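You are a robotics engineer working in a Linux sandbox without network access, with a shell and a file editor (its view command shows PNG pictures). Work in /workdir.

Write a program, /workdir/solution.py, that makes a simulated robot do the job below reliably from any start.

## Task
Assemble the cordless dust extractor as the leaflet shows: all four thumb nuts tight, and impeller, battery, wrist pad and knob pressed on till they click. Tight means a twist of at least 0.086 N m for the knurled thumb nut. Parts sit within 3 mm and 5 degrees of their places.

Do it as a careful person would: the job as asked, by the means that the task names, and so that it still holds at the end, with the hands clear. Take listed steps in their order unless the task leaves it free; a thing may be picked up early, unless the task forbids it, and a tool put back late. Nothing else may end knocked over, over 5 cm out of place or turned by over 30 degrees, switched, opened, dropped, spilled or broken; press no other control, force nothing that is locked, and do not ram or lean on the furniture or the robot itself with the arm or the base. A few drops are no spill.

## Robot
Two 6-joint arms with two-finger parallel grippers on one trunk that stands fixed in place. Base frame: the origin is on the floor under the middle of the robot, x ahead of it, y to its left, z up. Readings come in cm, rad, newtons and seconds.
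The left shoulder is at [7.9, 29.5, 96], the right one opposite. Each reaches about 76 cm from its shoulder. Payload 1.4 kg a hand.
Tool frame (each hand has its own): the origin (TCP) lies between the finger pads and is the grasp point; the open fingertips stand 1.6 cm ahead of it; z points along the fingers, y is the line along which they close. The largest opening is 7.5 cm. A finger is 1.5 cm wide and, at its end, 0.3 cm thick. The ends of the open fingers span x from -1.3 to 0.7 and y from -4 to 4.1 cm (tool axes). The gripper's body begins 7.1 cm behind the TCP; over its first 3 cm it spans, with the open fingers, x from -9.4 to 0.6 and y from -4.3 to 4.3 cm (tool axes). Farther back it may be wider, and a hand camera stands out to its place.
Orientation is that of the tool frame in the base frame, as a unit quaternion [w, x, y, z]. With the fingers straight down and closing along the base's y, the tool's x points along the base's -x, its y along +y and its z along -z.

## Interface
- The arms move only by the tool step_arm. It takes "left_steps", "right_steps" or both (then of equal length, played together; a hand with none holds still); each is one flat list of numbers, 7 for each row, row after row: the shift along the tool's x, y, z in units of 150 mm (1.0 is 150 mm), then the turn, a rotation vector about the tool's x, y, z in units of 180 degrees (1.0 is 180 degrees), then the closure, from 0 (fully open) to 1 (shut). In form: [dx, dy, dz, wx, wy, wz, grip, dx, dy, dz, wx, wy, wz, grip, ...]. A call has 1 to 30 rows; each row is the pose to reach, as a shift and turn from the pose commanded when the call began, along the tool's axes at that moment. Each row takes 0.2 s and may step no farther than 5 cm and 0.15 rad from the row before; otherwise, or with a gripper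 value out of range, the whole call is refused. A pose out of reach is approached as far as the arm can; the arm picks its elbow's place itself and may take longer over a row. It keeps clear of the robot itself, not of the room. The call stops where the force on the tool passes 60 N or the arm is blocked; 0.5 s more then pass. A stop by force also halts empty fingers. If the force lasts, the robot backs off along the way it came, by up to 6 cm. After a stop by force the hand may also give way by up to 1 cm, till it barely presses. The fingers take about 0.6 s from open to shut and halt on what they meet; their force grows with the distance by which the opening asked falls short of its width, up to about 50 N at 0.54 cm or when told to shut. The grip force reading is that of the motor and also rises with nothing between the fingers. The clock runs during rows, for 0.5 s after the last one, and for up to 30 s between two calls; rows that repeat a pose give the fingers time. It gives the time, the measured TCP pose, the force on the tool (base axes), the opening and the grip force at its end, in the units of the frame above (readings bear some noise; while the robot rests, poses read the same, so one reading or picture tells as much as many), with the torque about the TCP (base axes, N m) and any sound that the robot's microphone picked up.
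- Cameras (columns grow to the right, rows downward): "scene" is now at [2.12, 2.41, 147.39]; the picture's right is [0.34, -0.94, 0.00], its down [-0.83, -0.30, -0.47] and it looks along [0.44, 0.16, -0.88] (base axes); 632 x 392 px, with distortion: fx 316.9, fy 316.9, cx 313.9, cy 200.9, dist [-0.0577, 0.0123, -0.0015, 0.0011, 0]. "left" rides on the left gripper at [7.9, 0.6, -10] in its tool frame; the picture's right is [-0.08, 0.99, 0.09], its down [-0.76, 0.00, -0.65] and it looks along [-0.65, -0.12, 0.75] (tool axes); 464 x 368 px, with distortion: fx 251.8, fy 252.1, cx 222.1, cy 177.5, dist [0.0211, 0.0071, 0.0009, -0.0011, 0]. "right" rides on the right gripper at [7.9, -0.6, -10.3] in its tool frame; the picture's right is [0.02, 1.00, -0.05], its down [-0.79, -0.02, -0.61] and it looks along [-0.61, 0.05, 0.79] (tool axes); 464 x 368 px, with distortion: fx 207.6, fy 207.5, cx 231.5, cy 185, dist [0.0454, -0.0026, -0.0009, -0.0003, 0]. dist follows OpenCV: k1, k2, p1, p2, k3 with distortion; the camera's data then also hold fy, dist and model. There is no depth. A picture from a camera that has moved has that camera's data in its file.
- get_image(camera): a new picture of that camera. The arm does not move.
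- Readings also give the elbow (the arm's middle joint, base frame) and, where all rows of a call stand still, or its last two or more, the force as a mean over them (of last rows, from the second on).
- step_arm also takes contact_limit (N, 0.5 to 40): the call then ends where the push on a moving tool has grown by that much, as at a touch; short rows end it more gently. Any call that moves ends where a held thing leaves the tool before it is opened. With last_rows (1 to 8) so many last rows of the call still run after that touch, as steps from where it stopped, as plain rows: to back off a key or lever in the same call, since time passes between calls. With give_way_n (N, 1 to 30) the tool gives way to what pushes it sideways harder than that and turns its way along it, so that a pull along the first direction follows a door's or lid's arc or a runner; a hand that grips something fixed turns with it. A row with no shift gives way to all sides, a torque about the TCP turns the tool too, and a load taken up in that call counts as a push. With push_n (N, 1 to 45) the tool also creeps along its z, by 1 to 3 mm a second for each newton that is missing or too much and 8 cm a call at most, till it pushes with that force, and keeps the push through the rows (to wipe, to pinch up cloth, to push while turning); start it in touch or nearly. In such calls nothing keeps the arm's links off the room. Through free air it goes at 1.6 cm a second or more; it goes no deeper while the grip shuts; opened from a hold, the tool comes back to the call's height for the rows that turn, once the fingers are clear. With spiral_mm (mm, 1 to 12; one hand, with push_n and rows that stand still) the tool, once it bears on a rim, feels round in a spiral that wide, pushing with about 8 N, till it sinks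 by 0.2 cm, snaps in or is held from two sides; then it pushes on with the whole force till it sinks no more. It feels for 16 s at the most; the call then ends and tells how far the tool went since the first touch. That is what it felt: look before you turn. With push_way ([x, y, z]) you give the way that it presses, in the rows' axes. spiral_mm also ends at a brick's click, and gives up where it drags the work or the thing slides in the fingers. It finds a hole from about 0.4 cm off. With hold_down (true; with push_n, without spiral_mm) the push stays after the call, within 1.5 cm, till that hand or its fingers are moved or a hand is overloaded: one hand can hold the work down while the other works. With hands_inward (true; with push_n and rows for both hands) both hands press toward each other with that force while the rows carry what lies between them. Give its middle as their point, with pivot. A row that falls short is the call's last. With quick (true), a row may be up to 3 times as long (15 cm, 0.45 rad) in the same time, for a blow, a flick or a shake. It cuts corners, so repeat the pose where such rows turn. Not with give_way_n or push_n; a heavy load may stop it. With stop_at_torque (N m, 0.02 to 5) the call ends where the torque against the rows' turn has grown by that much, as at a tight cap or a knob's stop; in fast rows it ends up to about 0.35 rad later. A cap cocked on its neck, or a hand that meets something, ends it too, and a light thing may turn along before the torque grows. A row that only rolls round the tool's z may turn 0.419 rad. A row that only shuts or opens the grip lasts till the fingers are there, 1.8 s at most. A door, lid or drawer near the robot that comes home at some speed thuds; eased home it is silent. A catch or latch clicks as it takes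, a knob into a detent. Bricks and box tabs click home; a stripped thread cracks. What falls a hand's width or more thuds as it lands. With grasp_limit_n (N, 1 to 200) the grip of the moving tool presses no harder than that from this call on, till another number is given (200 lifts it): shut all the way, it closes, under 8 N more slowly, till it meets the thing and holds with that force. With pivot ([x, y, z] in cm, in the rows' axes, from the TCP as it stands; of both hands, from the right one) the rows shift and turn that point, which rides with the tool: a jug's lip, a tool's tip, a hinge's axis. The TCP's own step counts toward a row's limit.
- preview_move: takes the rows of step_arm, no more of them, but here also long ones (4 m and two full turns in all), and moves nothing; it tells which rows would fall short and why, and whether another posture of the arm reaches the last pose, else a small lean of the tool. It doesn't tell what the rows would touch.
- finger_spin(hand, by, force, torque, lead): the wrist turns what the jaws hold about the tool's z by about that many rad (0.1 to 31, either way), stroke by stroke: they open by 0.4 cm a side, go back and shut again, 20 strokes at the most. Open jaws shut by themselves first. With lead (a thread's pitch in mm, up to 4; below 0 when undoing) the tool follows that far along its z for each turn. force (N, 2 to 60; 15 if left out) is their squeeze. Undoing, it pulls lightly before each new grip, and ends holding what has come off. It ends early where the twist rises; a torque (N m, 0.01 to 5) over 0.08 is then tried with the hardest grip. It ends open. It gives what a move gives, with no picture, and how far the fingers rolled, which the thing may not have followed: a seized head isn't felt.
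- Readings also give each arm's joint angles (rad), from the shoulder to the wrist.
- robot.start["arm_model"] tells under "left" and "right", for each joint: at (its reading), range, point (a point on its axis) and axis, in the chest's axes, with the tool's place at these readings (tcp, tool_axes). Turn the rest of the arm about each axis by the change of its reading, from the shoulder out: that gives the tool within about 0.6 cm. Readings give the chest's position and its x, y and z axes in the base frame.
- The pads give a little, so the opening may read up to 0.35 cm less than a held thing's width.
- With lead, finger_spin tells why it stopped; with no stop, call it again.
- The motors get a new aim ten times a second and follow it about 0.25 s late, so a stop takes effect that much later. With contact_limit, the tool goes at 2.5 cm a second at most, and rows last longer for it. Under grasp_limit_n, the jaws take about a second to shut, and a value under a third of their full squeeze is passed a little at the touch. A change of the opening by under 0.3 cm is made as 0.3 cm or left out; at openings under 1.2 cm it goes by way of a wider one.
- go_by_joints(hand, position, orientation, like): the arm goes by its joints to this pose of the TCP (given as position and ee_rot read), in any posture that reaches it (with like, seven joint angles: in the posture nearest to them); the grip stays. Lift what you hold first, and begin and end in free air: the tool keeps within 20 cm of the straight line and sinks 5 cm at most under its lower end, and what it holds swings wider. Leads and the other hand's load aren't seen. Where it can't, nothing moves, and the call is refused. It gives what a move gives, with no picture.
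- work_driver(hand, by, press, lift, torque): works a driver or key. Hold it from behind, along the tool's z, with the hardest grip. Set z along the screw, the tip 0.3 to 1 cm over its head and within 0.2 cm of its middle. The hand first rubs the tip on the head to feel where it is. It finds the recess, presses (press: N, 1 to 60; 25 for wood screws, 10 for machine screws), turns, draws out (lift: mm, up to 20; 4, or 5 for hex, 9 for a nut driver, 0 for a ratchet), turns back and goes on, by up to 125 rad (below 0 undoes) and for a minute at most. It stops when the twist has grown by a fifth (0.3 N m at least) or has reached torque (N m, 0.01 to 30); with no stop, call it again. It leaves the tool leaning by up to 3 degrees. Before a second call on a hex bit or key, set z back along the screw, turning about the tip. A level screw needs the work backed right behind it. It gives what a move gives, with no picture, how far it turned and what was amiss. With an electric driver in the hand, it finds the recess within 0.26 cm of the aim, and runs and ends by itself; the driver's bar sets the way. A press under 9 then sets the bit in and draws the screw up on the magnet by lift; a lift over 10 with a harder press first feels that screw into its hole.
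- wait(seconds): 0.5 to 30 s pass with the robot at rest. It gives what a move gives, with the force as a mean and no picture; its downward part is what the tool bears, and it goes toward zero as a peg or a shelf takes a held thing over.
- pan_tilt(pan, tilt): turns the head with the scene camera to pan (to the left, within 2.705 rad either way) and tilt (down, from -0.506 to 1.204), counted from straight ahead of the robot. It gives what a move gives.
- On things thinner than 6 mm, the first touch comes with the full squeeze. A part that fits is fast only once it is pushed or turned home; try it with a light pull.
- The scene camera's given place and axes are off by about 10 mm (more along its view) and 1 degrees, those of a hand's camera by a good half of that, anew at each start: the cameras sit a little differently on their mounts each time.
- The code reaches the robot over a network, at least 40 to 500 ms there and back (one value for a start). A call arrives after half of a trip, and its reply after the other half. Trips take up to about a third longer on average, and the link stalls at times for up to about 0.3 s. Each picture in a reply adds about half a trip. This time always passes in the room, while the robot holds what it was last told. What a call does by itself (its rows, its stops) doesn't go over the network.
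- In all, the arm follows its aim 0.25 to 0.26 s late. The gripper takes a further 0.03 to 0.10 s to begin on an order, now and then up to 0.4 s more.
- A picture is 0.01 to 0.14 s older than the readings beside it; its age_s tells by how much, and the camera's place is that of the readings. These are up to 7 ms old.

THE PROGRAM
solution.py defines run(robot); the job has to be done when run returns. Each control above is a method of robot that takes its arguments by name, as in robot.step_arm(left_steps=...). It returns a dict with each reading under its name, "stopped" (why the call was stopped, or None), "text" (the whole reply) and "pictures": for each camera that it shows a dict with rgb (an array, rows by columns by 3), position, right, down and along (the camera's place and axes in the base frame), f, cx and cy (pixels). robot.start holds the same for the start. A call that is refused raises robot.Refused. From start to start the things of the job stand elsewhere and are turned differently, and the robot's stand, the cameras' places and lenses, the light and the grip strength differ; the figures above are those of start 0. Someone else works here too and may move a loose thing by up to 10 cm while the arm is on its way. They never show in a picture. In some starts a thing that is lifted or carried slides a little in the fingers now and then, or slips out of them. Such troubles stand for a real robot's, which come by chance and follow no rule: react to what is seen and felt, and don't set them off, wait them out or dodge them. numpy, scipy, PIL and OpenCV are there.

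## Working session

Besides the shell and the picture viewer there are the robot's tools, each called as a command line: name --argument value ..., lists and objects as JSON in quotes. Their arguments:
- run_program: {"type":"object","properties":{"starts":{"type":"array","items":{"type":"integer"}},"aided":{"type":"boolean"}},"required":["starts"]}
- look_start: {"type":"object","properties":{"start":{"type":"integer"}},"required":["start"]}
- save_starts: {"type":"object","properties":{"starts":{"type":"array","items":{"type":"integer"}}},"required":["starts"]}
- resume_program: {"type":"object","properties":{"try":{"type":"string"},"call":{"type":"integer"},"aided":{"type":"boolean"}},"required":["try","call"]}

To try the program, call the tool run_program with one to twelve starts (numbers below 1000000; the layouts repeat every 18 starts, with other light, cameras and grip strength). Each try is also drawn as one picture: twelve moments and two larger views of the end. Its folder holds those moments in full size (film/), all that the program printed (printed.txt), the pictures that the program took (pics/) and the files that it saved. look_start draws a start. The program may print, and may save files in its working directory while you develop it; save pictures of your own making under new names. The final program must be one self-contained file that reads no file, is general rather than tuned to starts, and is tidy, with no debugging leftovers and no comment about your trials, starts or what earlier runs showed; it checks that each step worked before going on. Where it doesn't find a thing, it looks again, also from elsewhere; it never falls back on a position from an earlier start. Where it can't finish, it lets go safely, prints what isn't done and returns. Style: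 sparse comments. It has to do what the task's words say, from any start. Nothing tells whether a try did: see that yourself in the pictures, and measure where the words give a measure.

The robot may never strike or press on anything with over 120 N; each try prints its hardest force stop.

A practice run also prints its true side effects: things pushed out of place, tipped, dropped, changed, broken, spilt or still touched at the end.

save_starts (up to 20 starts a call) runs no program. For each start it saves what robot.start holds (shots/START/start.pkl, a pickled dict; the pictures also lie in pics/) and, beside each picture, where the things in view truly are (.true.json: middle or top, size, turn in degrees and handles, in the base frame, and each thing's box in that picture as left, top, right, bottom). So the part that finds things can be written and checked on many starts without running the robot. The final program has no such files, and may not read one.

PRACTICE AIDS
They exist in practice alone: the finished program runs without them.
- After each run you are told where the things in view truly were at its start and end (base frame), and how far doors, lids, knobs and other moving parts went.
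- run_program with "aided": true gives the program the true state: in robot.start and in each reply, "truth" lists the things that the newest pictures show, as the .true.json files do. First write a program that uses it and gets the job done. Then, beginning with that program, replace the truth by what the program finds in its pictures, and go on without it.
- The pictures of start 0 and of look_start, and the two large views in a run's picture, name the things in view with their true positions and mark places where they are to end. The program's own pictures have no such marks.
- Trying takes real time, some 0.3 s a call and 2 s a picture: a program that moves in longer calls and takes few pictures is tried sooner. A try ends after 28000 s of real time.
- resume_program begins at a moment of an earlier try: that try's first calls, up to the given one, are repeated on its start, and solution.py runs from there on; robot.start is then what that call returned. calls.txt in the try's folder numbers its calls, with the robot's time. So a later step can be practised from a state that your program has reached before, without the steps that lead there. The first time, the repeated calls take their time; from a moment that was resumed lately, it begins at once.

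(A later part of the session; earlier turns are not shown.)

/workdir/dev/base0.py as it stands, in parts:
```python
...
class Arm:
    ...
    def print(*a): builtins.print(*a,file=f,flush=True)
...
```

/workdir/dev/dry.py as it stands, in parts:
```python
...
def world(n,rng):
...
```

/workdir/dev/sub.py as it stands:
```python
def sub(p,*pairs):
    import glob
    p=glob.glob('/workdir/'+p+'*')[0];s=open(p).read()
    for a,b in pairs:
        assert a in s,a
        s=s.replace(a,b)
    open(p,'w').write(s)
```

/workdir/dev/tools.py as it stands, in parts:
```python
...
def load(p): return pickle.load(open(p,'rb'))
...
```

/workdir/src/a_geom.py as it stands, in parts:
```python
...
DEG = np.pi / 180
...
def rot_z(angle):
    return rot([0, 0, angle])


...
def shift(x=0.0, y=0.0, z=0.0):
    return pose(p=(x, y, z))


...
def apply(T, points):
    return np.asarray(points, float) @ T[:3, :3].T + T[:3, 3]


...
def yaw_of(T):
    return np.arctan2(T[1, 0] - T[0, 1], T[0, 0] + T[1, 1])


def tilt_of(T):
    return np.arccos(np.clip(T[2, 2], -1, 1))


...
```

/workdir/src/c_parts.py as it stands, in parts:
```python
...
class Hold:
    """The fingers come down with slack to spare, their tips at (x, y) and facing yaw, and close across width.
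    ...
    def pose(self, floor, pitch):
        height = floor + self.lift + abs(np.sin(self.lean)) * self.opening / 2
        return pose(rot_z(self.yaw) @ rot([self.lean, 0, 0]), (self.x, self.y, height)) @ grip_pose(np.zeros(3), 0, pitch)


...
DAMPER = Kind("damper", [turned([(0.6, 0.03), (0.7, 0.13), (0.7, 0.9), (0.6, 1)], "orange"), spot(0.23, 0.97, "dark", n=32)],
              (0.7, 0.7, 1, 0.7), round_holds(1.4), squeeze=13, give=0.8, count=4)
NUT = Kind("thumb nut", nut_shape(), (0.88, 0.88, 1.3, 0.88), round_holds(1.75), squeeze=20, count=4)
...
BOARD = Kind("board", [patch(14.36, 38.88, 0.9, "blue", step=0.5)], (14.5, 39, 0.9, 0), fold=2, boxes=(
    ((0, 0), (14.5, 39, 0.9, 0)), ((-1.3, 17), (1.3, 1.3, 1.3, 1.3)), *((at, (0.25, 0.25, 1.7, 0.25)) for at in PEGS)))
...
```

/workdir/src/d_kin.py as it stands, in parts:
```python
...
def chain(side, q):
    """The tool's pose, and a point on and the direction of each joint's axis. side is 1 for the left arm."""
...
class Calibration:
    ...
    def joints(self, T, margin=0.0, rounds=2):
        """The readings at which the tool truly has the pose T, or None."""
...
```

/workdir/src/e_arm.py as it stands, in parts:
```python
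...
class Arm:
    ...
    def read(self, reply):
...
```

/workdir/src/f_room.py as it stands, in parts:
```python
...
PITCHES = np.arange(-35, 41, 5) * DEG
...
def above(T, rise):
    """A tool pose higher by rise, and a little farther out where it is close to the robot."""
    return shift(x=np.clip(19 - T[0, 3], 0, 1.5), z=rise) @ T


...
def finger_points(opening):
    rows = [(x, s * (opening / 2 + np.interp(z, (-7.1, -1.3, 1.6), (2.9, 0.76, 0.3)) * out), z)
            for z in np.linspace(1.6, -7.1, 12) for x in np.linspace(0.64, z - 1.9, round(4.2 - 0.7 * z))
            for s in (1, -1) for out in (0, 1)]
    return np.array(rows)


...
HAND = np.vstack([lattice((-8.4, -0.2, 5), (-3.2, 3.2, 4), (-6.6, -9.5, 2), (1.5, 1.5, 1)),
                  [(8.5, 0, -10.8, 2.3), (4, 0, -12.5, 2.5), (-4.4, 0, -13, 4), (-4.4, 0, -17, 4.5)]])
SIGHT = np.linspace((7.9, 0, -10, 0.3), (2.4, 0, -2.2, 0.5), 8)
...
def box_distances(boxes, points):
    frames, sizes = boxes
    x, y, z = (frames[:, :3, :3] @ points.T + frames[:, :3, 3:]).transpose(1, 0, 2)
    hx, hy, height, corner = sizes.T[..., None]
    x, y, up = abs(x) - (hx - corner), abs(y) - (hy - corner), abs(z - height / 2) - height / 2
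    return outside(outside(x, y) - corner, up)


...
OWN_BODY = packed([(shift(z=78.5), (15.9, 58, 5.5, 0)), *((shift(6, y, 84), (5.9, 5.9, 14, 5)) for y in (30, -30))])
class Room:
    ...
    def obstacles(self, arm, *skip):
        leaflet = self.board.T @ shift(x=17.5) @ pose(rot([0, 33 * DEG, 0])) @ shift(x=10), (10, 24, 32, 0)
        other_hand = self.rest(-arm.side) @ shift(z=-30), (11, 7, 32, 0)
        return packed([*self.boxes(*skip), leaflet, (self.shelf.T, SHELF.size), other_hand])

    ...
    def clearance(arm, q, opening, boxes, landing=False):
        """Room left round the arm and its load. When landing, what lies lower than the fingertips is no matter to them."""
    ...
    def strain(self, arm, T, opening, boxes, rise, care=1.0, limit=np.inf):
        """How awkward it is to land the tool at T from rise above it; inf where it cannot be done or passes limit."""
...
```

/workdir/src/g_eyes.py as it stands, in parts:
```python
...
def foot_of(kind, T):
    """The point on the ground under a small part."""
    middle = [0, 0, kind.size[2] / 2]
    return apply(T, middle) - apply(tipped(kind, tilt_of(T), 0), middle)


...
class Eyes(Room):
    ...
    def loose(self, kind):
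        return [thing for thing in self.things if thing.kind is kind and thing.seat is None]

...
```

```bash
cd /workdir && cat dev/dry.py dev/dryall && cat src/d_kin.py
```

```text
exec(open('/workdir/dev/tools.py').read())
OUT=[]
def say(*a):
    if a[0]=='PICK': OUT.append('%s%d%s'%(a[2][0].upper(),round(a[5]),'*'*int(a[6])+'^'*(sys._getframe(1).f_locals['hold'].lift>0))); CUR[0]=sys._getframe(1).f_locals['hold']
    elif a[0]=='DRAG': OUT[-1]='drag(%.0f y%.0f)'%(float(a[3][1:6]),float(a[3].split('y')[1][:-1]))
    elif a[0]=='PECK' and sys._getframe(1).f_locals['arm'].q[2]<.8: OUT.append('e%.2f'%sys._getframe(1).f_locals['arm'].q[2])
    elif a[0]=='  dipped' and sys._getframe(1).f_locals['arm'].q[2]<.7: OUT.append('pe%.2f'%sys._getframe(1).f_locals['arm'].q[2])
    elif a[0]=='plan' and 7<a[1]<1e9: OUT.append('s%.0f'%a[1])
    elif a[0]=='SET DOWN': OUT.append('>down')
    elif a[0]=='STAND UP': OUT.append('standup(%.0f)'%a[1])
    elif a[0]=='RAKE': OUT.append('rake%s'%(a[1:],))
    elif a[0]=='TIGHTEN': OUT.append('t%s%d:%.1f'%(a[1][0].upper(),a[2],a[3]))
    elif a[0]=='TROUBLE': OUT.append('!!'+str(a[1]))
    elif a[0]=='travel' and a[4]>.8: OUT.append('short%.1f'%a[4])
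def follow(s,path,opening=None,extra=0):
    s.q=s.motor=s.aim=np.array(path[-1]); s.twist=.4 if NOW[0] and NOW[0].turned>41 else .06; s.reply={s.hand+'_grasp_force':0,s.hand+'_wrist_force':0}
    if opening is not None: s.width=s.opening=opening
def grip(s,opening,squeeze=200): s.opening=opening; s.width=opening or CUR[0].width
def dip(s,goal,point,force=0):
    q=s.q.copy(); q[1]-=s.height(goal,point)/s.jacobian(point)[2,1]; follow(s,[q]); s.sounds.append('snap')
Arm.follow=follow; Arm.grip=grip; Arm.dip=dip; Arm.play=Arm.ease=lambda *a,**k:None
def trim(s,goal,point,tol): d=s.landing(goal,point)[1]; d[1]=0; follow(s,[s.q+d])
Arm.trim=trim
CUR=[None]; NOW=[None]
class Dry(Job):
    def look(s,arm): return type('V',(),dict(tool=arm.tool))
    def sight_base(s,*a,**k): pass
    sight_loose=sight_held=take_stock=peek=sight_base
    def sits(s,*a): return True
    def tighten(s,nut): NOW[0]=nut; CUR[0]=NUT.holds[0]; Job.tighten(s,nut); NOW[0]=None
    def lose(s,t,p):
        tilt=round(tilt_of(t.T)/(np.pi/2))*np.pi/2; t.T=shift(*t.middle[:2],s.level)@tipped(t.kind,tilt,np.arctan2(t.T[1,2],t.T[0,2]))
def world(n,rng):
    H=Dry(Fake(n)); B,tr=load('/workdir/dev/layouts.pkl')[n]; H.board=Thing(BOARD,B)
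    for t in tr:
        for nm,k in NAMES.items():
            if nm in t['name']:
                T=tpose(t)
                if k.small and t['tilt']>15: T=shift(*T[:2,3],tpose(truth_of('chassis',tr)[0])[2,3]-.9)@tipped(k,t['tilt']*DEG,yaw_of(B)+np.pi)
                H.things.append(Thing(k,T))
    H.chassis=[t for t in H.things if t.kind is CHASSIS][0]; H.chassis.seat=np.eye(4); H.board.T[2,3]=H.chassis.T[2,3]-.9
    for t in H.things:
        if not t.kind.small and t is not H.chassis and t.T[2,3]<H.level-.3: t.T=resting(t.kind,t.T,t.T[:3,3]+50*UP,H.board.T,.1)[-1]
    for nm,T in load('/workdir/dev/extras.pkl').get(n,[]):
        if nm=='knob' and not H.loose(KNOB): H.things.append(Thing(KNOB,H.board.T@T))
    for a in H.arms: follow(a,[a.cal.joints(H.rest(a.side))])
    return H
if __name__=='__main__':
  for n in map(int,sys.argv[1:]):
    H=world(n%18,np.random.default_rng(n)); DEV['patience']=0; line=[]; t0=time.time()
    for st in STEPS:
        OUT.clear(); CUR[0]=st.kind
        if not H.loose(st.kind): line.append(st.kind.name[-4:]+' -'); continue
        H.missing=lambda k:False
        try: H.do(st)
        except Trouble as e:
            for a in H.arms:
                if a.held: a.held.grip=None; a.held=None
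            t=H.loose(st.kind)[0]; t.seat=st.seat; t.T=H.chassis.T@st.seat
        line.append(st.kind.name[-4:]+' '+' '.join(OUT))
    print(n,'(%.0f %.0f y%.0f)'%(*H.chassis.T[:2,3],yaw_of(H.chassis.T)/DEG),'%.0fs'%(time.time()-t0),'|'.join(line).replace('mper ','').replace(' nut ','').replace('cannot be got at','NOGET').replace('the ','').replace('thumb',''),flush=True)
#!/bin/bash
cd /workdir; export OMP_NUM_THREADS=1 OPENBLAS_NUM_THREADS=1; echo ${@:-$(seq 0 16)} | tr ' ' '\n' | xargs -P2 -n1 python3 dev/dry.py 2>&1 | sort -n
# ---------------------------------------------------------------- kinematics

JOINT_LOW = np.array([-2.583, -1.536, 0.36, -1.536, 0.035, -2.059])
JOINT_HIGH = np.array([3.019, 2.059, 3.054, 1.536, 3.107, 2.059])
JOINT_SQUARE = np.array([0, 0, 1, 1, 1, 0]) * np.pi / 2
LINKS = np.array([[2, 0, 0], [0, 0, 26.4], [24.5, 0, 6], [0, 0, -7.4], [0, 0, 0], [-4.4, 0, -16.63]])
FINGERS_DOWN = np.diag([-1.0, 1.0, -1.0])


def shoulder(side):
    return np.array([6.0, 30.0 * side, 96.0])


def heading(side, point):
    return np.arctan2(*(point - shoulder(side))[1::-1])


def chain(side, q):
    """The tool's pose, and a point on and the direction of each joint's axis. side is 1 for the left arm."""
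    own_axes = np.array([[0, 0, -side], [0, 1, 0], [0, 1, 0], [0, 1, 0], [side, 0, 0], [0, 0, side]], float)
    R, p, points, axes = np.eye(3), shoulder(side), [], []
    for axis, angle, link in zip(own_axes, q - JOINT_SQUARE, LINKS):
        points.append(p)
        axes.append(R @ axis)
        R = R @ rot(axis * angle)
        p = p + R @ link
    return pose(R @ FINGERS_DOWN, p), np.array(points), np.array(axes)


def forward(side, q):
    return chain(side, q)[0]


def jacobian(side, q, point=None):
    T, points, axes = chain(side, q)
    return np.c_[np.cross(axes, (T[:3, 3] if point is None else point) - points), axes].T


def inverse(side, T, margin=0.0):
    """Joint angles for a tool pose, or None where a joint would come within margin of its end."""
    M = T[:3, :3] @ FINGERS_DOWN
    wrist = T[:3, 3] - M @ LINKS[5] - shoulder(side)
    swing = np.arctan2(wrist[1], wrist[0])
    M = rot_z(-swing) @ M
    pitch, sway, roll = np.arctan2(M[0, 2], M[2, 2]), -np.arcsin(np.clip(M[1, 2], -1, 1)), np.arctan2(M[1, 0], M[1, 1])
    out = np.hypot(*wrist[:2]) - LINKS[0, 0] - LINKS[3, 2] * np.sin(pitch)
    up = wrist[2] - LINKS[3, 2] * np.cos(pitch)
    upper, fore = norm(LINKS[1]), norm(LINKS[2])
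    bend = (out * out + up * up - upper ** 2 - fore ** 2) / (2 * upper * fore)
    if abs(bend) > 1:
        return None
    bend = np.arccos(bend)
    lift = np.arctan2(out, up) - np.arctan2(fore * np.sin(bend), upper + fore * np.cos(bend))
    elbow = bend + np.arctan2(LINKS[2, 2], LINKS[2, 0])
    q = np.array([-side * swing, lift, elbow, pitch - lift - elbow + np.pi, side * sway + np.pi / 2, side * roll])
    return q if (q > JOINT_LOW + margin).all() and (q < JOINT_HIGH - margin).all() else None


def read_joints(hand, side, reply):
    """The joint angles of a reply, made finer by its tool pose."""
    q = np.delete(np.asarray(reply[hand + "_joint angles"], float), 2)
    told = pose(from_quaternion(reply[hand + "_ee_rot"]), reply[hand + "_position"])
    weight = np.repeat([1 / 0.012, 1 / 0.0007], 3)
    A = np.vstack([jacobian(side, q) * weight[:, None], np.eye(6) / 0.00033])
    return q + np.linalg.lstsq(A, np.r_[gap(told, forward(side, q)) * weight, np.zeros(6)], rcond=None)[0]


class Calibration:
    """How an arm truly stands for its readings: its mount, joint zeros, sag, and the camera's mount."""

    USUAL = np.r_[0, 0, 0, 0, -0.01, 0, np.zeros(6), 0, 0.0012, 0.0005, 0.008, 0.015, 0.005, np.zeros(6)]
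    SPREAD = np.r_[1.3, 1.3, 1.3, 0.007, 0.009, 0.015, 0.015, 0.02, 0.015, 0.04, 0.035, 0.04,
                   1e-4, 0.001, 0.001, 0.004, 0.01, 0.005, [0.6] * 3, [0.008] * 3]
    UNSTEADY = np.array([1.5, 0.9, 0.8, 1.5, 1.8, 1.8]) * 1e-3

    def __init__(self, side, mount):
        self.side, self.told_mount = side, mount
        self.x, self.cov = self.USUAL.copy(), np.diag(self.SPREAD ** 2)
        self.sightings, self.finger_fits = [], []

    @property
    def mount(self):
        return nudge(self.told_mount, self.x[18:])

    def weight(self, q):
        """The torque of the arm's own weight about each joint (N m)."""
        T, points, axes = chain(self.side, q)
        middles = np.vstack([(points[1:5] + points[2:]) / 2, apply(T, [-4, 0, -11])])
        masses = np.triu(np.tile([1.47, 0.98, 0.47, 0.4, 0.7], (6, 1)), -1)
        lever = masses @ middles - masses.sum(1)[:, None] * points
        return 0.0981 * (lever[:, 0] * axes[:, 1] - lever[:, 1] * axes[:, 0])

    def tool(self, q):
        base = nudge(shift(*shoulder(self.side)), self.x[:6]) @ shift(*-shoulder(self.side))
        return base @ forward(self.side, q + self.x[6:12] + self.x[12:18] * self.weight(q))

    def joints(self, T, margin=0.0, rounds=2):
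        """The readings at which the tool truly has the pose T, or None."""
        base = nudge(shift(*shoulder(self.side)), self.x[:6]) @ shift(*-shoulder(self.side))
        true = inverse(self.side, inv(base) @ T, -0.11)
        if true is None:
            return None
        q = true - self.x[6:12]
        for _ in range(rounds):
            q = true - self.x[6:12] - self.x[12:18] * self.weight(q)
        return q if (q > JOINT_LOW + margin).all() and (q < JOINT_HIGH - margin).all() else None

    def effect(self, q, point):
        """How a thing that the camera sees at point seems to move with each parameter."""
        def about(origin):
            return np.block([[np.eye(3), np.cross(point - origin, np.eye(3))], [np.zeros((3, 3)), np.eye(3)]])
        T, J = self.tool(q), jacobian(self.side, q, point)
        camera = about((T @ self.mount)[:3, 3]) @ np.kron(np.eye(2), T[:3, :3])
        return np.hstack([about(shoulder(self.side)), J, J * self.weight(q), camera])

    def wobble(self, q, point):
        J = jacobian(self.side, q, point) * self.UNSTEADY
        return J @ J.T + np.diag([0.02 ** 2] * 3 + [0.001 ** 2] * 3)

    def doubt(self, q, point):
        """Covariance of where a thing at point is seen from these readings."""
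        A = self.effect(q, point)
        return A @ self.cov @ A.T + self.wobble(q, point)

    def add(self, q, view, fit, known):
        """Notes that a thing whose pose is known was seen as fit."""
        cov = np.linalg.inv(fit.info / 4 + spread(3, 3, 20, 20)) + self.wobble(q, known[:3, 3])
        self.sightings.append((q, inv(view.T) @ fit.T, np.linalg.inv(cov), known))

    def solve(self, rounds=3):
        for step in range(rounds):
            H = np.diag(self.SPREAD ** -2.0)
            g = H @ (self.USUAL - self.x)
            for q, seen, info, known in self.sightings:
                T = self.tool(q) @ self.mount @ seen
                A, miss = self.effect(q, T[:3, 3]), gap(known, T)
                trust = 1 / (1 + miss @ info @ miss / 30) if step else 1
                H += trust * A.T @ info @ A
                g += trust * A.T @ info @ miss
            for seen, info in self.finger_fits:
                T, A = self.mount @ seen, np.eye(6)
                A[:3, 3:] = np.cross(T[:3, 3] - self.mount[:3, 3], np.eye(3))
                H[18:, 18:] += A.T @ info @ A
                g[18:] += A.T @ info @ gap(np.eye(4), T)
            self.cov = np.linalg.inv(H)
            self.x = self.x + self.cov @ g
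```

look_start --start 13

```text
clock: 0.0
left_position: [29.61, 31.79, 96.2]
left_ee_rot: [0.001, 0.011, 1.0, 0.001]
left_wrist_force: [-1.5, 0.5, -0.1]
left_wrist_torque: [0.01, -0.02, -0.04]
left_grip_width: 7.49
left_grasp_force: 0.1
left_joint angles: [-0.059, 0.033, 0.0, 1.862, 1.244, 1.573, -0.082]
left_elbow: [8.89, 30.22, 122.42]
right_position: [26.9, -1.83, 96.35]
right_ee_rot: [-0.005, -0.009, 1.0, 0.004]
right_wrist_force: [-0.1, -0.2, 0.4]
right_wrist_torque: [0.01, 0.03, -0.03]
right_grip_width: 7.49
right_grasp_force: 0.2
right_joint angles: [0.836, 0.419, 0.0, 1.384, 1.34, 1.559, 0.817]
right_elbow: [14.5, -20.59, 120.11]
chest position: [-0.01, -0.0, 96.01]
chest axes: [[1.0, -0.0002, 0.0], [0.0002, 1.0, 0.0], [0.0, 0.0, 1.0]]
head pan, tilt: [0.276, 1.018]
pictures: runs/027_start13/pics/000_scene.png, runs/027_start13/pics/000_right.png, runs/027_start13/pics/000_left.png
```

look_start --start 2

```text
clock: 0.0
left_position: [30.07, 14.12, 97.47]
left_ee_rot: [0.007, -0.004, 1.0, 0.003]
left_wrist_force: [0.2, 0.5, -0.7]
left_wrist_torque: [0.0, 0.0, -0.02]
left_grip_width: 7.49
left_grasp_force: 0.1
left_joint angles: [0.515, 0.197, 0.0, 1.628, 1.309, 1.585, 0.522]
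left_elbow: [12.19, 26.51, 121.9]
right_position: [27.3, -45.52, 97.57]
right_ee_rot: [-0.003, 0.005, 1.0, -0.004]
right_wrist_force: [-0.3, 0.1, -1.0]
right_wrist_torque: [-0.06, 0.0, 0.01]
right_grip_width: 7.49
right_grasp_force: 0.1
right_joint angles: [-0.539, 0.108, 0.0, 1.73, 1.306, 1.58, -0.529]
right_elbow: [10.22, -32.5, 122.19]
chest position: [-0.01, -0.01, 95.98]
chest axes: [[1.0, 0.0001, 0.0], [-0.0001, 1.0, 0.0], [0.0, 0.0, 1.0]]
head pan, tilt: [0.209, 1.105]
pictures: runs/028_start2/pics/000_scene.png, runs/028_start2/pics/000_right.png, runs/028_start2/pics/000_left.png
```

```bash
cd /workdir && python3 -c "
import cv2,numpy as np
a=cv2.imread('runs/027_start13/pics/000_scene.png');b=cv2.imread('runs/028_start2/pics/000_scene.png');print(a.shape)
im=np.vstack([a,b]);s=1100/im.shape[1]
cv2.imwrite('v/a.png',cv2.resize(im,None,fx=s,fy=s,interpolation=cv2.INTER_CUBIC))"; ls runs | tail -60 | tr '\n' ' '; ls shots | tr '\n' ' '
```

```text
(392, 632, 3)
015_start9 016_start18 016_start19 016_start20 016_start21 016_start22 016_start23 016_start24 016_start25 016_start26 016_start28 016_start31 016_start33 017_start0 017_start12 017_start19 017_start20 017_start22 017_start24 017_start31 017_start32 017_start34 017_start8 018_start1 018_start11 018_start6 018_start8 019_start1 019_start11 019_start13 019_start15 019_start16 019_start3 019_start4 019_start9 020_start9 021_start9 022_start36 022_start39 022_start41 022_start42 022_start43 022_start44 022_start46 022_start48 022_start50 022_start52 023_start36 023_start37 023_start39 023_start40 023_start45 023_start46 023_start48 023_start52 024_start36 025_start36 026_start36 027_start13 028_start2 0 1 10 11 12 13 14 15 16 2 3 4 5 6 7 8 9 
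```

View /workdir/v/a.png

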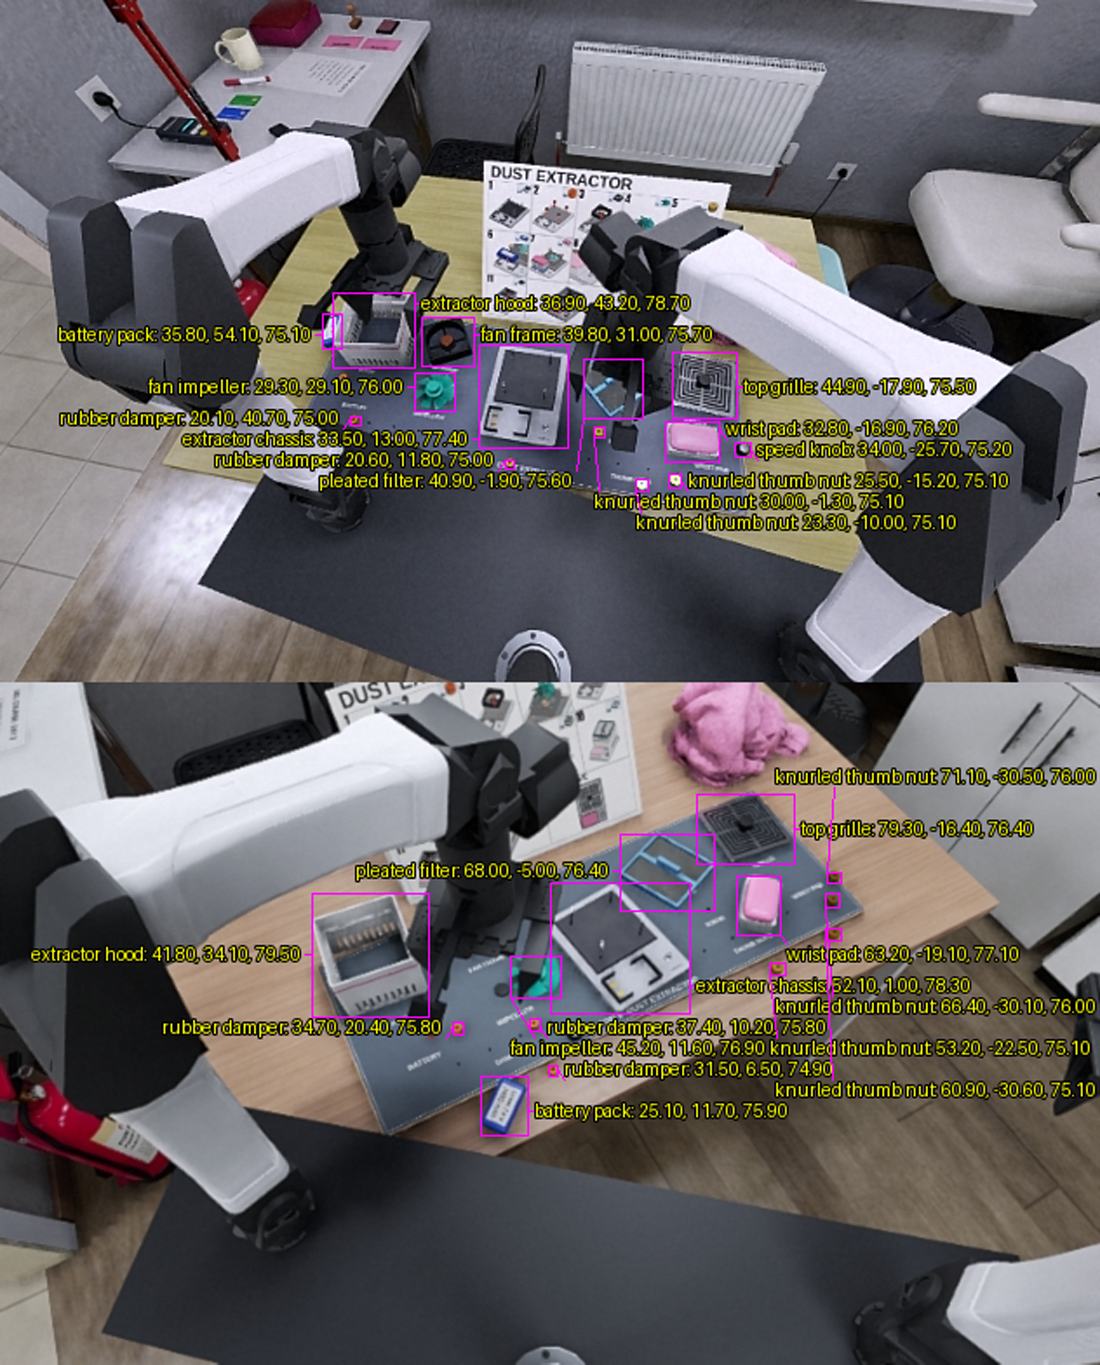

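```bash
cd /workdir && cat dev/sm dev/lg dev/ed.py; grep -E "STEP|PICK|STAND|TROUBLE|FAILED|gripped|SET DOWN" runs/019_start13/out.txt | tail -32 | cut -c1-150; cat dev/tools.py | head -40
```

```text
#!/usr/bin/env python3
# sm RUN : compact story of each start
import sys,glob,re
for f in sorted(glob.glob(f'/workdir/runs/{sys.argv[1]}_*/out.txt'),key=lambda f:int(re.findall(r'start(\d+)',f)[0])):
    s=int(re.findall(r'start(\d+)',f)[0])
    if len(sys.argv)>2 and str(s) not in sys.argv[2:]: continue
    o=[];n=0
    for l in open(f):
        w=l.split()
        if len(w)<2: continue
        t=w[0].split('.')[0]
        if w[1]=='line_up': n+=1
        if w[1] in('PECK','dipped','TROUBLE') and n>4: o.append(f'lu{n}')
        if w[1] in('PECK','dipped','TROUBLE'): n=0
        if w[1]=='STEP': o.append(f'|{w[2]}@{t}')
        elif w[1]=='PICK': o.append(('L' if ' left ' in l else 'R')+'%d'%round(float(w[-2])))
        elif w[1]=='PECK': o.append('.')
        elif w[1]=='SET': o.append('>')
        elif w[1]=='STAND': o.append('su')
        elif w[1]=='DRAG': o.append('d')
        elif w[1]=='RAKE': o.append('rake')
        elif w[1]=='TWIST': o.append('T')
        elif w[1]=='TIPS': o.append('tips')
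        elif w[1]=='SEEK': o.append('seek')
        elif w[1]=='askew': o.append('askew')
        elif w[1]=='TROUBLE': o.append(f'[{t} '+' '.join(x for x in w[2:] if x not in('the','is','does','its','it'))[:42]+']')
        elif w[1] in('FAILED','CRASH'): o.append(w[1])
        elif w[1]=='FINAL': o.append('END@'+t+' real '+w[-1])
    print(s,f'({s%18})',' '.join(o).replace(' .','.').replace(' d','d').replace(' |','|').replace(' T','T'))
#!/bin/bash
# lg RUN FROM TO [pattern]
awk -v a=$2 -v b=$3 '$1>=a && $1<=b' /workdir/runs/$1/out.txt | grep -E "${4:-STEP|PICK|PECK|CONFIRM|TROUBLE|FAILED|CRASH|SEEK|STAND|SET DOWN|!!|TWIST|TIGHTEN|press|DRAG|RAKE}" | sed 's/np.float64//g; s/  */ /g; s/-0\.0 /0 /g; s/ 0\.0 / 0 /g; s/ mm//g; s/thumb //' | cut -c1-${W:-150}
def _path(f): return '/workdir/' + (f if '/' in f else f'src/{f}.py')
def rep(f,a,b):
    p=_path(f); s=open(p).read()
    assert s.count(a)==1,(s.count(a),a)
    open(p,'w').write(s.replace(a,b))
def between(f,a,b,new):
    p=_path(f); s=open(p).read()
    assert s.count(a)==1,(s.count(a),a)
    i=s.index(a); j=s.index(b,i) if b else len(s)
    open(p,'w').write(s[:i]+new+s[j:])
1066.7   gripped 1.67 16.0 [1.2 -0.8 0.1 mm | -0.2 -0.3 0.1]
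1356.1 STEP 8 thumb nut real 2538
1356.1 TROUBLE the tipped thumb nut cannot be got at
1365.3 STAND UP 6.3 33.06 [148.59 -15.    30.    20.  ]
1365.3 PICK thumb nut right (30.47 -7.90 74.81 | -26.7 16.3 y148.6) pitch 15.0 1
1394.2 TROUBLE the thumb nut is not where it was
1415.1 PICK thumb nut left (31.04 -7.48 74.55 | 0.0 0.0 y-0.1) pitch 15.0 0.0
1479.3 TROUBLE the hand does not come to rest over its aim
1489.7 PICK thumb nut left (31.18 -8.01 74.55 | 0.0 0.0 y-22.5) pitch 15.04 0.0
1510.8   gripped 1.71 16.8 [-0.2 -0.4 0.5 mm | -0.1 0.1 -0.0]
1814.4 STEP 9 thumb nut real 3401
1814.4 TROUBLE the tipped thumb nut cannot be got at
1822.9 TROUBLE the tipped thumb nut cannot be got at
1822.9 TROUBLE the tipped thumb nut cannot be got at
1822.9 TROUBLE the tipped thumb nut cannot be got at
1822.9 FAILED 9 the tipped thumb nut cannot be got at 
1822.9 STEP 10 battery real 3419
1822.9 PICK battery left (38.06 55.15 74.10 | -4.9 11.7 y28.7) pitch 12.81 0.0
1850.4   gripped 3.65 26.3 [-0.3 -0.3 -0.8 mm | -0.1 0.1 -0.0]
1893.1 STEP 11 wrist pad real 3557
1893.1 PICK wrist pad right (34.27 -16.13 74.54 | -0.1 -0.0 y98.5) pitch 25.0 0.0
1980.4   gripped 4.83 26.7 [-1.0 0.8 0.4 mm | 0.3 0.3 0.0]
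2011.3 STEP 12 knob real 3908
2011.3 PICK knob right (35.26 -24.94 74.55 | 0.0 -0.0 y-0.2) pitch 25.0 0.0
2058.9 TROUBLE the hand does not come to rest over its aim
2065.9 PICK knob right (35.64 -24.88 74.55 | -0.0 -0.0 y15.0) pitch 25.03 0.0
2122.7 TROUBLE the hand does not come to rest over its aim
2129.7 PICK knob right (35.59 -25.00 74.55 | -0.1 0.0 y-9.9) pitch 25.07 0.0
2193.0 TROUBLE the hand does not come to rest over its aim
2200.8 PICK knob right (35.64 -24.78 74.55 | -0.1 -0.0 y25.0) pitch 25.11 0.0
2251.2 TROUBLE the hand does not come to rest over its aim
2251.2 FAILED 12 the hand does not come to rest over its aim 
import glob,pickle,json,sys,os,time
for f in sorted(glob.glob('/workdir/src/[a-y]_*.py')): exec(compile(open(f).read(),f,'exec'))
exec(open('/workdir/dev/sheet.py').read())
np.set_printoptions(suppress=True,linewidth=200,precision=3)
def load(p): return pickle.load(open(p,'rb'))
def draw(view,items=(),fits=(),s=3,box=None,others=(),text='',gamma=1.,flip=True):
    H,W=view.rgb.shape[:2]
    x0,y0,x1,y1=box if box is not None else (0,0,W,H)
    M=np.array([[s,0,-s*x0+(s-1)/2],[0,s,-s*y0+(s-1)/2]],float)
    im=cv2.warpAffine(view.rgb[:,:,::-1],M,(int((x1-x0)*s),int((y1-y0)*s)),flags=cv2.INTER_CUBIC)
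    im=(255*(np.clip(im,0,255)/255)**gamma).astype(np.uint8)
    def dot(p,c):
        q=(M@np.r_[p,1])*16
        if abs(q).max()<1e6: cv2.circle(im,(int(q[0]),int(q[1])),14,c,-1,cv2.LINE_AA,4)
    for k,(shape,T) in enumerate(items):
        p,n,_=outline(view,shape,T,others)
        for a in view.project(apply(T,p)): dot(a,[(0,255,255),(255,0,255),(255,255,0)][k%3])
    for f in fits:
        if not hasattr(f,'points'): continue
        for a,m,t in zip(view.project(apply(f.T,f.points)),f.miss,f.trust): dot(a,(0,255,0) if abs(m)<.9 and t>.2 else (0,0,255))
    if flip: im=im[::-1,::-1].copy()
    cv2.putText(im,text,(3,14),0,.5,(0,0,0),3,cv2.LINE_AA);cv2.putText(im,text,(3,14),0,.5,(0,255,255),1,cv2.LINE_AA)
    return im
def around(view,P,r):
    c=view.project(P).round().astype(int); return (c[0]-r,c[1]-r,c[0]+r,c[1]+r)
def rectify(view,T,z,hx,hy,s=40,grid=True,gamma=1.):
    xs=np.arange(-hx,hx,1/s);ys=-np.arange(-hy,hy,1/s)
    X,Y=np.meshgrid(xs,ys);im=view.sample(view.project(apply(T,np.dstack([X,Y,X*0+z]))))
    im=(255*(np.clip(im[:,:,::-1],0,255)/255)**gamma).astype(np.uint8).copy()
    if grid:
        for x in range(-int(hx),int(hx)+1):
            for y in range(-int(hy),int(hy)+1): cv2.circle(im,(int(round((x+hx)*s)),int(round((hy-y)*s))),2 if x%5==0 and y%5==0 else 1,(0,0,255),-1)
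    return im
def tpose(t): return pose(rot_z(t['yaw']*DEG),[*t['centre'][:2],t['foot_top_z'][0]])
def true_things(s):
    seen={}
    for f in glob.glob(f'/workdir/shots/{s}/pics/*.true.json'):
        for t in json.load(open(f))['things']: seen[(t['name'],tuple(t['centre']))]=t
    return list(seen.values())
def true_of(s,name): return [t for t in true_things(s) if name in t['name']]
```

```bash
cd /workdir && cat > /tmp/t13.py <<'E'
import sys; sys.argv=sys.argv[:1]
exec(open('/workdir/dev/dry.py').read())
H=world(13,None)
print('level',H.level,'board',H.board.T[:3,3],yaw_of(H.board.T)/DEG)
for t in H.things:
    if t.kind.small: print(t.kind.name,t.middle,tilt_of(t.T)/DEG)
nut=min(H.loose(NUT),key=lambda t:t.T[0,3]); foot=foot_of(NUT,nut.T)
H.things=[t for t in H.things if t.kind is not DAMPER]
res=[]
for arm in H.arms:
    boxes=H.obstacles(arm,nut)
    for yaw in range(0,360,15):
      for pitch in PITCHES:
        for lean in (0,.2,-.2,.4,-.4,.55,-.55,.7,-.7,.85,-.85):
          for x in (0,-.3,.3):
            h=Hold(2.0,x,.3*lean,slack=.7,lift=max(.35-.75*abs(lean),0.01),lean=lean)
            T=pose(rot_z(yaw*DEG),foot)@h.pose(0,pitch)
            q=arm.cal.joints(T,.08)
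            if q is None: continue
            s=H.strain(arm,T,h.opening,boxes,NUT.headroom)
            res.append((s,H.clearance(arm,q,h.opening,boxes,True),arm.hand,yaw,round(pitch/DEG),lean,x))
for l in (0,.2,.4,.55,.7,.85):
    r=sorted([r for r in res if abs(r[5])==l],key=lambda r:(r[0],-r[1]))
    print(l,sum(x[0]<np.inf for x in r),[(round(x[0],1),round(x[1],2),*x[2:]) for x in r[:4]])
E
python3 /tmp/t13.py | sed 's/np.float64//g'
```

```text
level 75.0 board [33.06 12.96 74.1 ] 7.094476965151776
damper [27.  46.7 75.5] 0.0
damper [20.1 40.7 75.5] 0.0
damper [20.6 11.8 75.5] 0.0
damper [18.7 30.6 75.5] 0.0
thumb nut [30.   -1.3  75.65] 0.0
thumb nut [ 25.5  -15.2   75.65] 0.0
thumb nut [ 23.3  -10.    75.65] 1.9090959104164224e-06
knob [ 34.   -25.7   75.75] 0.0
thumb nut [17.3   6.3  74.98] 90.0
0 0 [(inf, (-0.06), 'left', 330, -30, 0, 0), (inf, (-0.06), 'right', 330, -30, 0, 0), (inf, (-0.13), 'right', 315, -30, 0, 0), (inf, (-0.13), 'left', 315, -30, 0, 0)]
0.2 0 [(inf, (0.0), 'left', 315, -20, -0.2, -0.3), (inf, (0.0), 'right', 315, -20, -0.2, -0.3), (inf, (-0.02), 'left', 315, -25, -0.2, -0.3), (inf, (-0.02), 'left', 330, -25, -0.2, 0)]
0.4 0 [(inf, (0.12), 'left', 255, 30, -0.4, 0.3), (inf, (0.11), 'left', 255, 35, -0.4, 0.3), (inf, (0.1), 'right', 105, 30, 0.4, 0.3), (inf, (0.1), 'right', 105, 35, 0.4, 0.3)]
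0.55 6 [((7.0), (0.17), 'left', 270, 0, -0.55, 0.3), ((7.2), (0.16), 'left', 270, 5, -0.55, 0.3), ((7.9), (0.14), 'left', 270, 10, -0.55, 0.3), ((8.5), (0.13), 'left', 270, 10, -0.55, 0)]
0.7 0 [(inf, (0.07), 'left', 60, 5, 0.7, -0.3), (inf, (0.07), 'right', 60, 5, 0.7, -0.3), (inf, (0.01), 'left', 300, 5, -0.7, -0.3), (inf, (0.01), 'right', 75, 5, 0.7, -0.3)]
0.85 0 [(inf, (0.01), 'left', 225, 25, -0.85, 0.3), (inf, (-0.03), 'right', 75, 15, 0.85, -0.3), (inf, (-0.03), 'left', 75, 15, 0.85, -0.3), (inf, (-0.04), 'right', 75, 20, 0.85, -0.3)]
```

```bash
cd /workdir && cat >> /tmp/t13.py <<'E'
def parts(arm,T,opening):
    q=arm.cal.joints(T); boxes=H.obstacles(arm,nut); told=chain(arm.side,q)[0]
    f=apply(T,finger_points(round(opening,1))); d=box_distances(boxes,f); b=box_distances(boxes,apply(T,HAND[:,:3]))-HAND[:,3]; s=box_distances(boxes,apply(T,SIGHT[:,:3]))-SIGHT[:,3]
    return 'fing: board %.2f shelf %.2f| body: table %.2f board %.2f shelf %.2f other %.2f| cam %.2f sight %.2f| own %.2f %.2f'%(d[1].min(),d[-2].min(),b[0].min(),b[1].min(),b[-2,:40].min(),b[2:-3].min(),b[:,40:].min(),s.min(),(box_distances(OWN_BODY, apply(told, HAND[:, :3])) - HAND[:, 3]).min(),box_distances(OWN_BODY, apply(told, finger_points(round(opening,1)))).min())
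for hand,yaw,pitch,lean,x in [(0,330,-30,0,0),(0,0,-35,0,0),(0,315,-20,-.2,-.3),(0,300,-15,-.4,0),(0,270,0,-.4,0),(0,270,0,-.55,.3),(0,270,0,-.7,.3)]:
    h=Hold(2.0,x,.3*lean,slack=.7,lift=max(.35-.75*abs(lean),0.01),lean=lean); T=pose(rot_z(yaw*DEG),foot)@h.pose(0,pitch*DEG)
    if H.arms[hand].cal.joints(T) is None: continue
    print(yaw,pitch,lean,parts(H.arms[hand],T,h.opening)); print('      up',parts(H.arms[hand],above(T,NUT.headroom),h.opening))
print(H.chassis.T[:3,3],yaw_of(H.chassis.T)/DEG)
E
python3 /tmp/t13.py | tail -15; python3 - <<'E'
exec(open('/workdir/dev/tools.py').read())
for f in sorted(glob.glob('/workdir/runs/*_start13/log.pk')+glob.glob('/workdir/runs/*_start31/log.pk')):
    fh=open(f,'rb'); got=None; x={}
    try:
        while True:
            d=pickle.load(fh)
            if d['kind']=='view' and 'x' in d: x[d['hand']]=d['x'][:3]
            if d['kind']=='view' and d.get('truth') and not got:
                for t in d['truth']:
                    if 'nut' in t['name'] and t['centre'][0]<20: got=(d['n'],t)
    except Exception: pass
    print(f[14:26],got,x)
E
```

```text
330 -30 0 fing: board -0.00 shelf 1.07| body: table 1.95 board 1.05 shelf 1.51 other 0.52| cam 1.74 sight -0.06| own 1.74 1.04
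      up fing: board 2.30 shelf 1.21| body: table 4.75 board 3.85 shelf 2.71 other 2.91| cam 4.63 sight 1.27| own 3.01 1.11
0 -35 0 fing: board -0.10 shelf 2.53| body: table 0.98 board 0.08 shelf 4.21 other -1.32| cam 1.73 sight 0.56| own 3.77 2.29
      up fing: board 2.42 shelf 1.78| body: table 3.78 board 2.88 shelf 5.25 other 0.16| cam 3.18 sight 1.60| own 5.51 1.63
315 -20 -0.2 fing: board 0.04 shelf 0.11| body: table 3.20 board 2.30 shelf 0.23 other 2.11| cam 1.07 sight 0.00| own 0.47 0.23
      up fing: board 2.07 shelf 0.90| body: table 6.00 board 5.10 shelf 1.67 other 4.38| cam 4.07 sight 1.53| own 2.39 0.91
300 -15 -0.4 fing: board -0.09 shelf 0.53| body: table 3.22 board 2.32 shelf 0.73 other 1.85| cam 1.64 sight 1.27| own 0.97 0.61
      up fing: board 1.86 shelf 0.76| body: table 6.02 board 5.12 shelf 1.86 other 4.07| cam 4.35 sight 2.35| own 2.75 0.71
270 0 -0.4 fing: board 0.07 shelf 0.22| body: table 5.38 board 4.48 shelf -0.27 other 3.40| cam 3.13 sight 2.09| own -0.04 0.38
      up fing: board 1.83 shelf 0.86| body: table 8.18 board 7.28 shelf 1.01 other 5.53| cam 5.44 sight 3.16| own 2.12 0.88
270 0 -0.55 fing: board 0.17 shelf 0.78| body: table 4.53 board 3.63 shelf 0.99 other 2.36| cam 4.73 sight 2.56| own 1.23 0.75
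      up fing: board 1.75 shelf 0.76| body: table 7.33 board 6.43 shelf 2.09 other 4.58| cam 6.53 sight 3.45| own 3.01 0.76
270 0 -0.7 fing: board -0.04 shelf 1.25| body: table 3.59 board 2.69 shelf 2.23 other 1.31| cam 5.28 sight 2.39| own 2.46 1.05
      up fing: board 1.72 shelf 0.53| body: table 6.39 board 5.49 shelf 3.13 other 3.55| cam 6.57 sight 3.72| own 3.89 0.71
[33.5 13.  75. ] -83.0
016_start31/ (0, {'name': 'knurled thumb nut', 'centre': [17.3, 6.3, 74.4], 'size': [1.8, 1.7, 1.3], 'yaw': 99.0, 'tilt': 90, 'foot_top_z': [73.6, 75.3]}) {}
017_start31/ (0, {'name': 'knurled thumb nut', 'centre': [17.3, 6.3, 74.4], 'size': [1.8, 1.7, 1.3], 'yaw': 99.0, 'tilt': 90, 'foot_top_z': [73.6, 75.3]}) {'right': array([-0.64,  0.65, -0.66]), 'left': array([ 1.3 ,  1.2 , -0.57])}
019_start13/ (4, {'name': 'knurled thumb nut', 'centre': [17.1, 6.5, 74.4], 'size': [1.8, 1.7, 1.3], 'yaw': 101.0, 'tilt': 90, 'foot_top_z': [73.6, 75.3]}) {'right': array([-0.17,  0.34, -0.03]), 'left': array([ 2.5 ,  0.76, -0.08])}
```

```bash
cd /workdir && cat > /tmp/t13b.py <<'E'
import sys; sys.argv=sys.argv[:1]
exec(open('/workdir/dev/dry.py').read())
H=world(13,None)
nut=min(H.loose(NUT),key=lambda t:t.T[0,3]); foot0=foot_of(NUT,nut.T)
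H.things=[t for t in H.things if t.kind is not DAMPER]
base={id(t):t.T for t in H.things+[H.board]}
cands=[(0,0,.35),(-.4,0,.35),(0,0,.6),(-.3,0,.6),(-.3,.2,.2),(-.2,.4,.05),(0,.2,.45),(0,.4,.25),(0,.55,.01),(0,.55,.12),(0,.7,.05)]
for dx,dn,dz in [(0,0,-.5),(-.6,0,-.5),(-.6,.3,.3),(0,.3,0),(.6,.3,-.5),(-.3,-.3,0),(-1,0,-.5)]:
    for t in H.things+[H.board]: t.T=shift(x=dx,z=dz)@base[id(t)]
    foot=foot0+[dx+dn,0,dz]; out=[]
    for x,l,lift in cands:
        n=0;best=(np.inf,)
        for arm in H.arms:
            boxes=H.obstacles(arm,nut)
            for yaw in range(0,360,15):
              for pitch in PITCHES:
                for lean in {l,-l}:
                    h=Hold(2.0,x,.3*lean,slack=.7,lift=lift,lean=lean)
                    s=H.strain(arm,pose(rot_z(yaw*DEG),foot)@h.pose(0,pitch),h.opening,boxes,NUT.headroom)
                    n+=s<np.inf
        out.append(int(n))
    print(dx,dn,dz,out)
E
python3 /tmp/t13b.py
```

```text
0 0 -0.5 [0, 0, 0, 0, 0, 0, 0, 2, 3, 4, 0]
-0.6 0 -0.5 [0, 0, 0, 0, 0, 0, 0, 0, 3, 3, 0]
-0.6 0.3 0.3 [0, 0, 0, 0, 0, 0, 0, 0, 0, 0, 0]
0 0.3 0 [0, 0, 2, 1, 0, 0, 0, 0, 0, 0, 0]
0.6 0.3 -0.5 [0, 0, 4, 2, 0, 0, 0, 0, 0, 0, 0]
-0.3 -0.3 0 [0, 0, 0, 0, 0, 0, 0, 0, 7, 10, 5]
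-1 0 -0.5 [0, 0, 0, 0, 0, 0, 0, 0, 0, 0, 0]
```

```bash
cd /workdir && python3 - <<'E'
s=open('/tmp/t13b.py').read()
s=s.replace("base={","BOARD.boxes=(((0,0),(14.3,38.8,0.75,0)),)+BOARD.boxes[1:]\nif len(A)>1: HAND[:40,2]=np.minimum(HAND[:40,2],-7.6)\nbase={").replace("import sys;","import sys; A=sys.argv[:];")
s=s.replace("cands=[","cands=[(0,0,.35),(-.4,0,.35),(0,0,.5),(-.3,.2,.2),(0,.2,.35),(-.2,.4,.05),(0,.4,.15),(0,.55,.01),(0,.7,.01)]\n[")
open('/tmp/t13c.py','w').write(s)
E
export OMP_NUM_THREADS=1; (python3 /tmp/t13c.py > /tmp/a1 & python3 /tmp/t13c.py 1 > /tmp/a2; wait); paste /tmp/a1 /tmp/a2
```

```text
0 0 -0.5 [0, 0, 0, 2, 2, 16, 8, 34, 8]	0 0 -0.5 [0, 0, 4, 2, 4, 26, 20, 41, 8]
-0.6 0 -0.5 [0, 0, 0, 0, 0, 0, 0, 19, 5]	-0.6 0 -0.5 [0, 0, 0, 0, 0, 0, 0, 21, 5]
-0.6 0.3 0.3 [0, 0, 0, 0, 0, 0, 0, 0, 0]	-0.6 0.3 0.3 [0, 0, 4, 0, 0, 0, 0, 0, 0]
0 0.3 0 [0, 0, 4, 2, 0, 0, 2, 0, 0]	0 0.3 0 [0, 0, 8, 2, 0, 0, 3, 1, 0]
0.6 0.3 -0.5 [0, 2, 6, 2, 0, 0, 5, 1, 0]	0.6 0.3 -0.5 [0, 2, 12, 3, 5, 1, 8, 2, 0]
-0.3 -0.3 0 [0, 0, 0, 0, 0, 0, 0, 19, 37]	-0.3 -0.3 0 [0, 0, 0, 0, 0, 0, 0, 19, 38]
-1 0 -0.5 [0, 0, 0, 0, 0, 0, 0, 0, 4]	-1 0 -0.5 [0, 0, 0, 0, 0, 0, 0, 0, 4]
```

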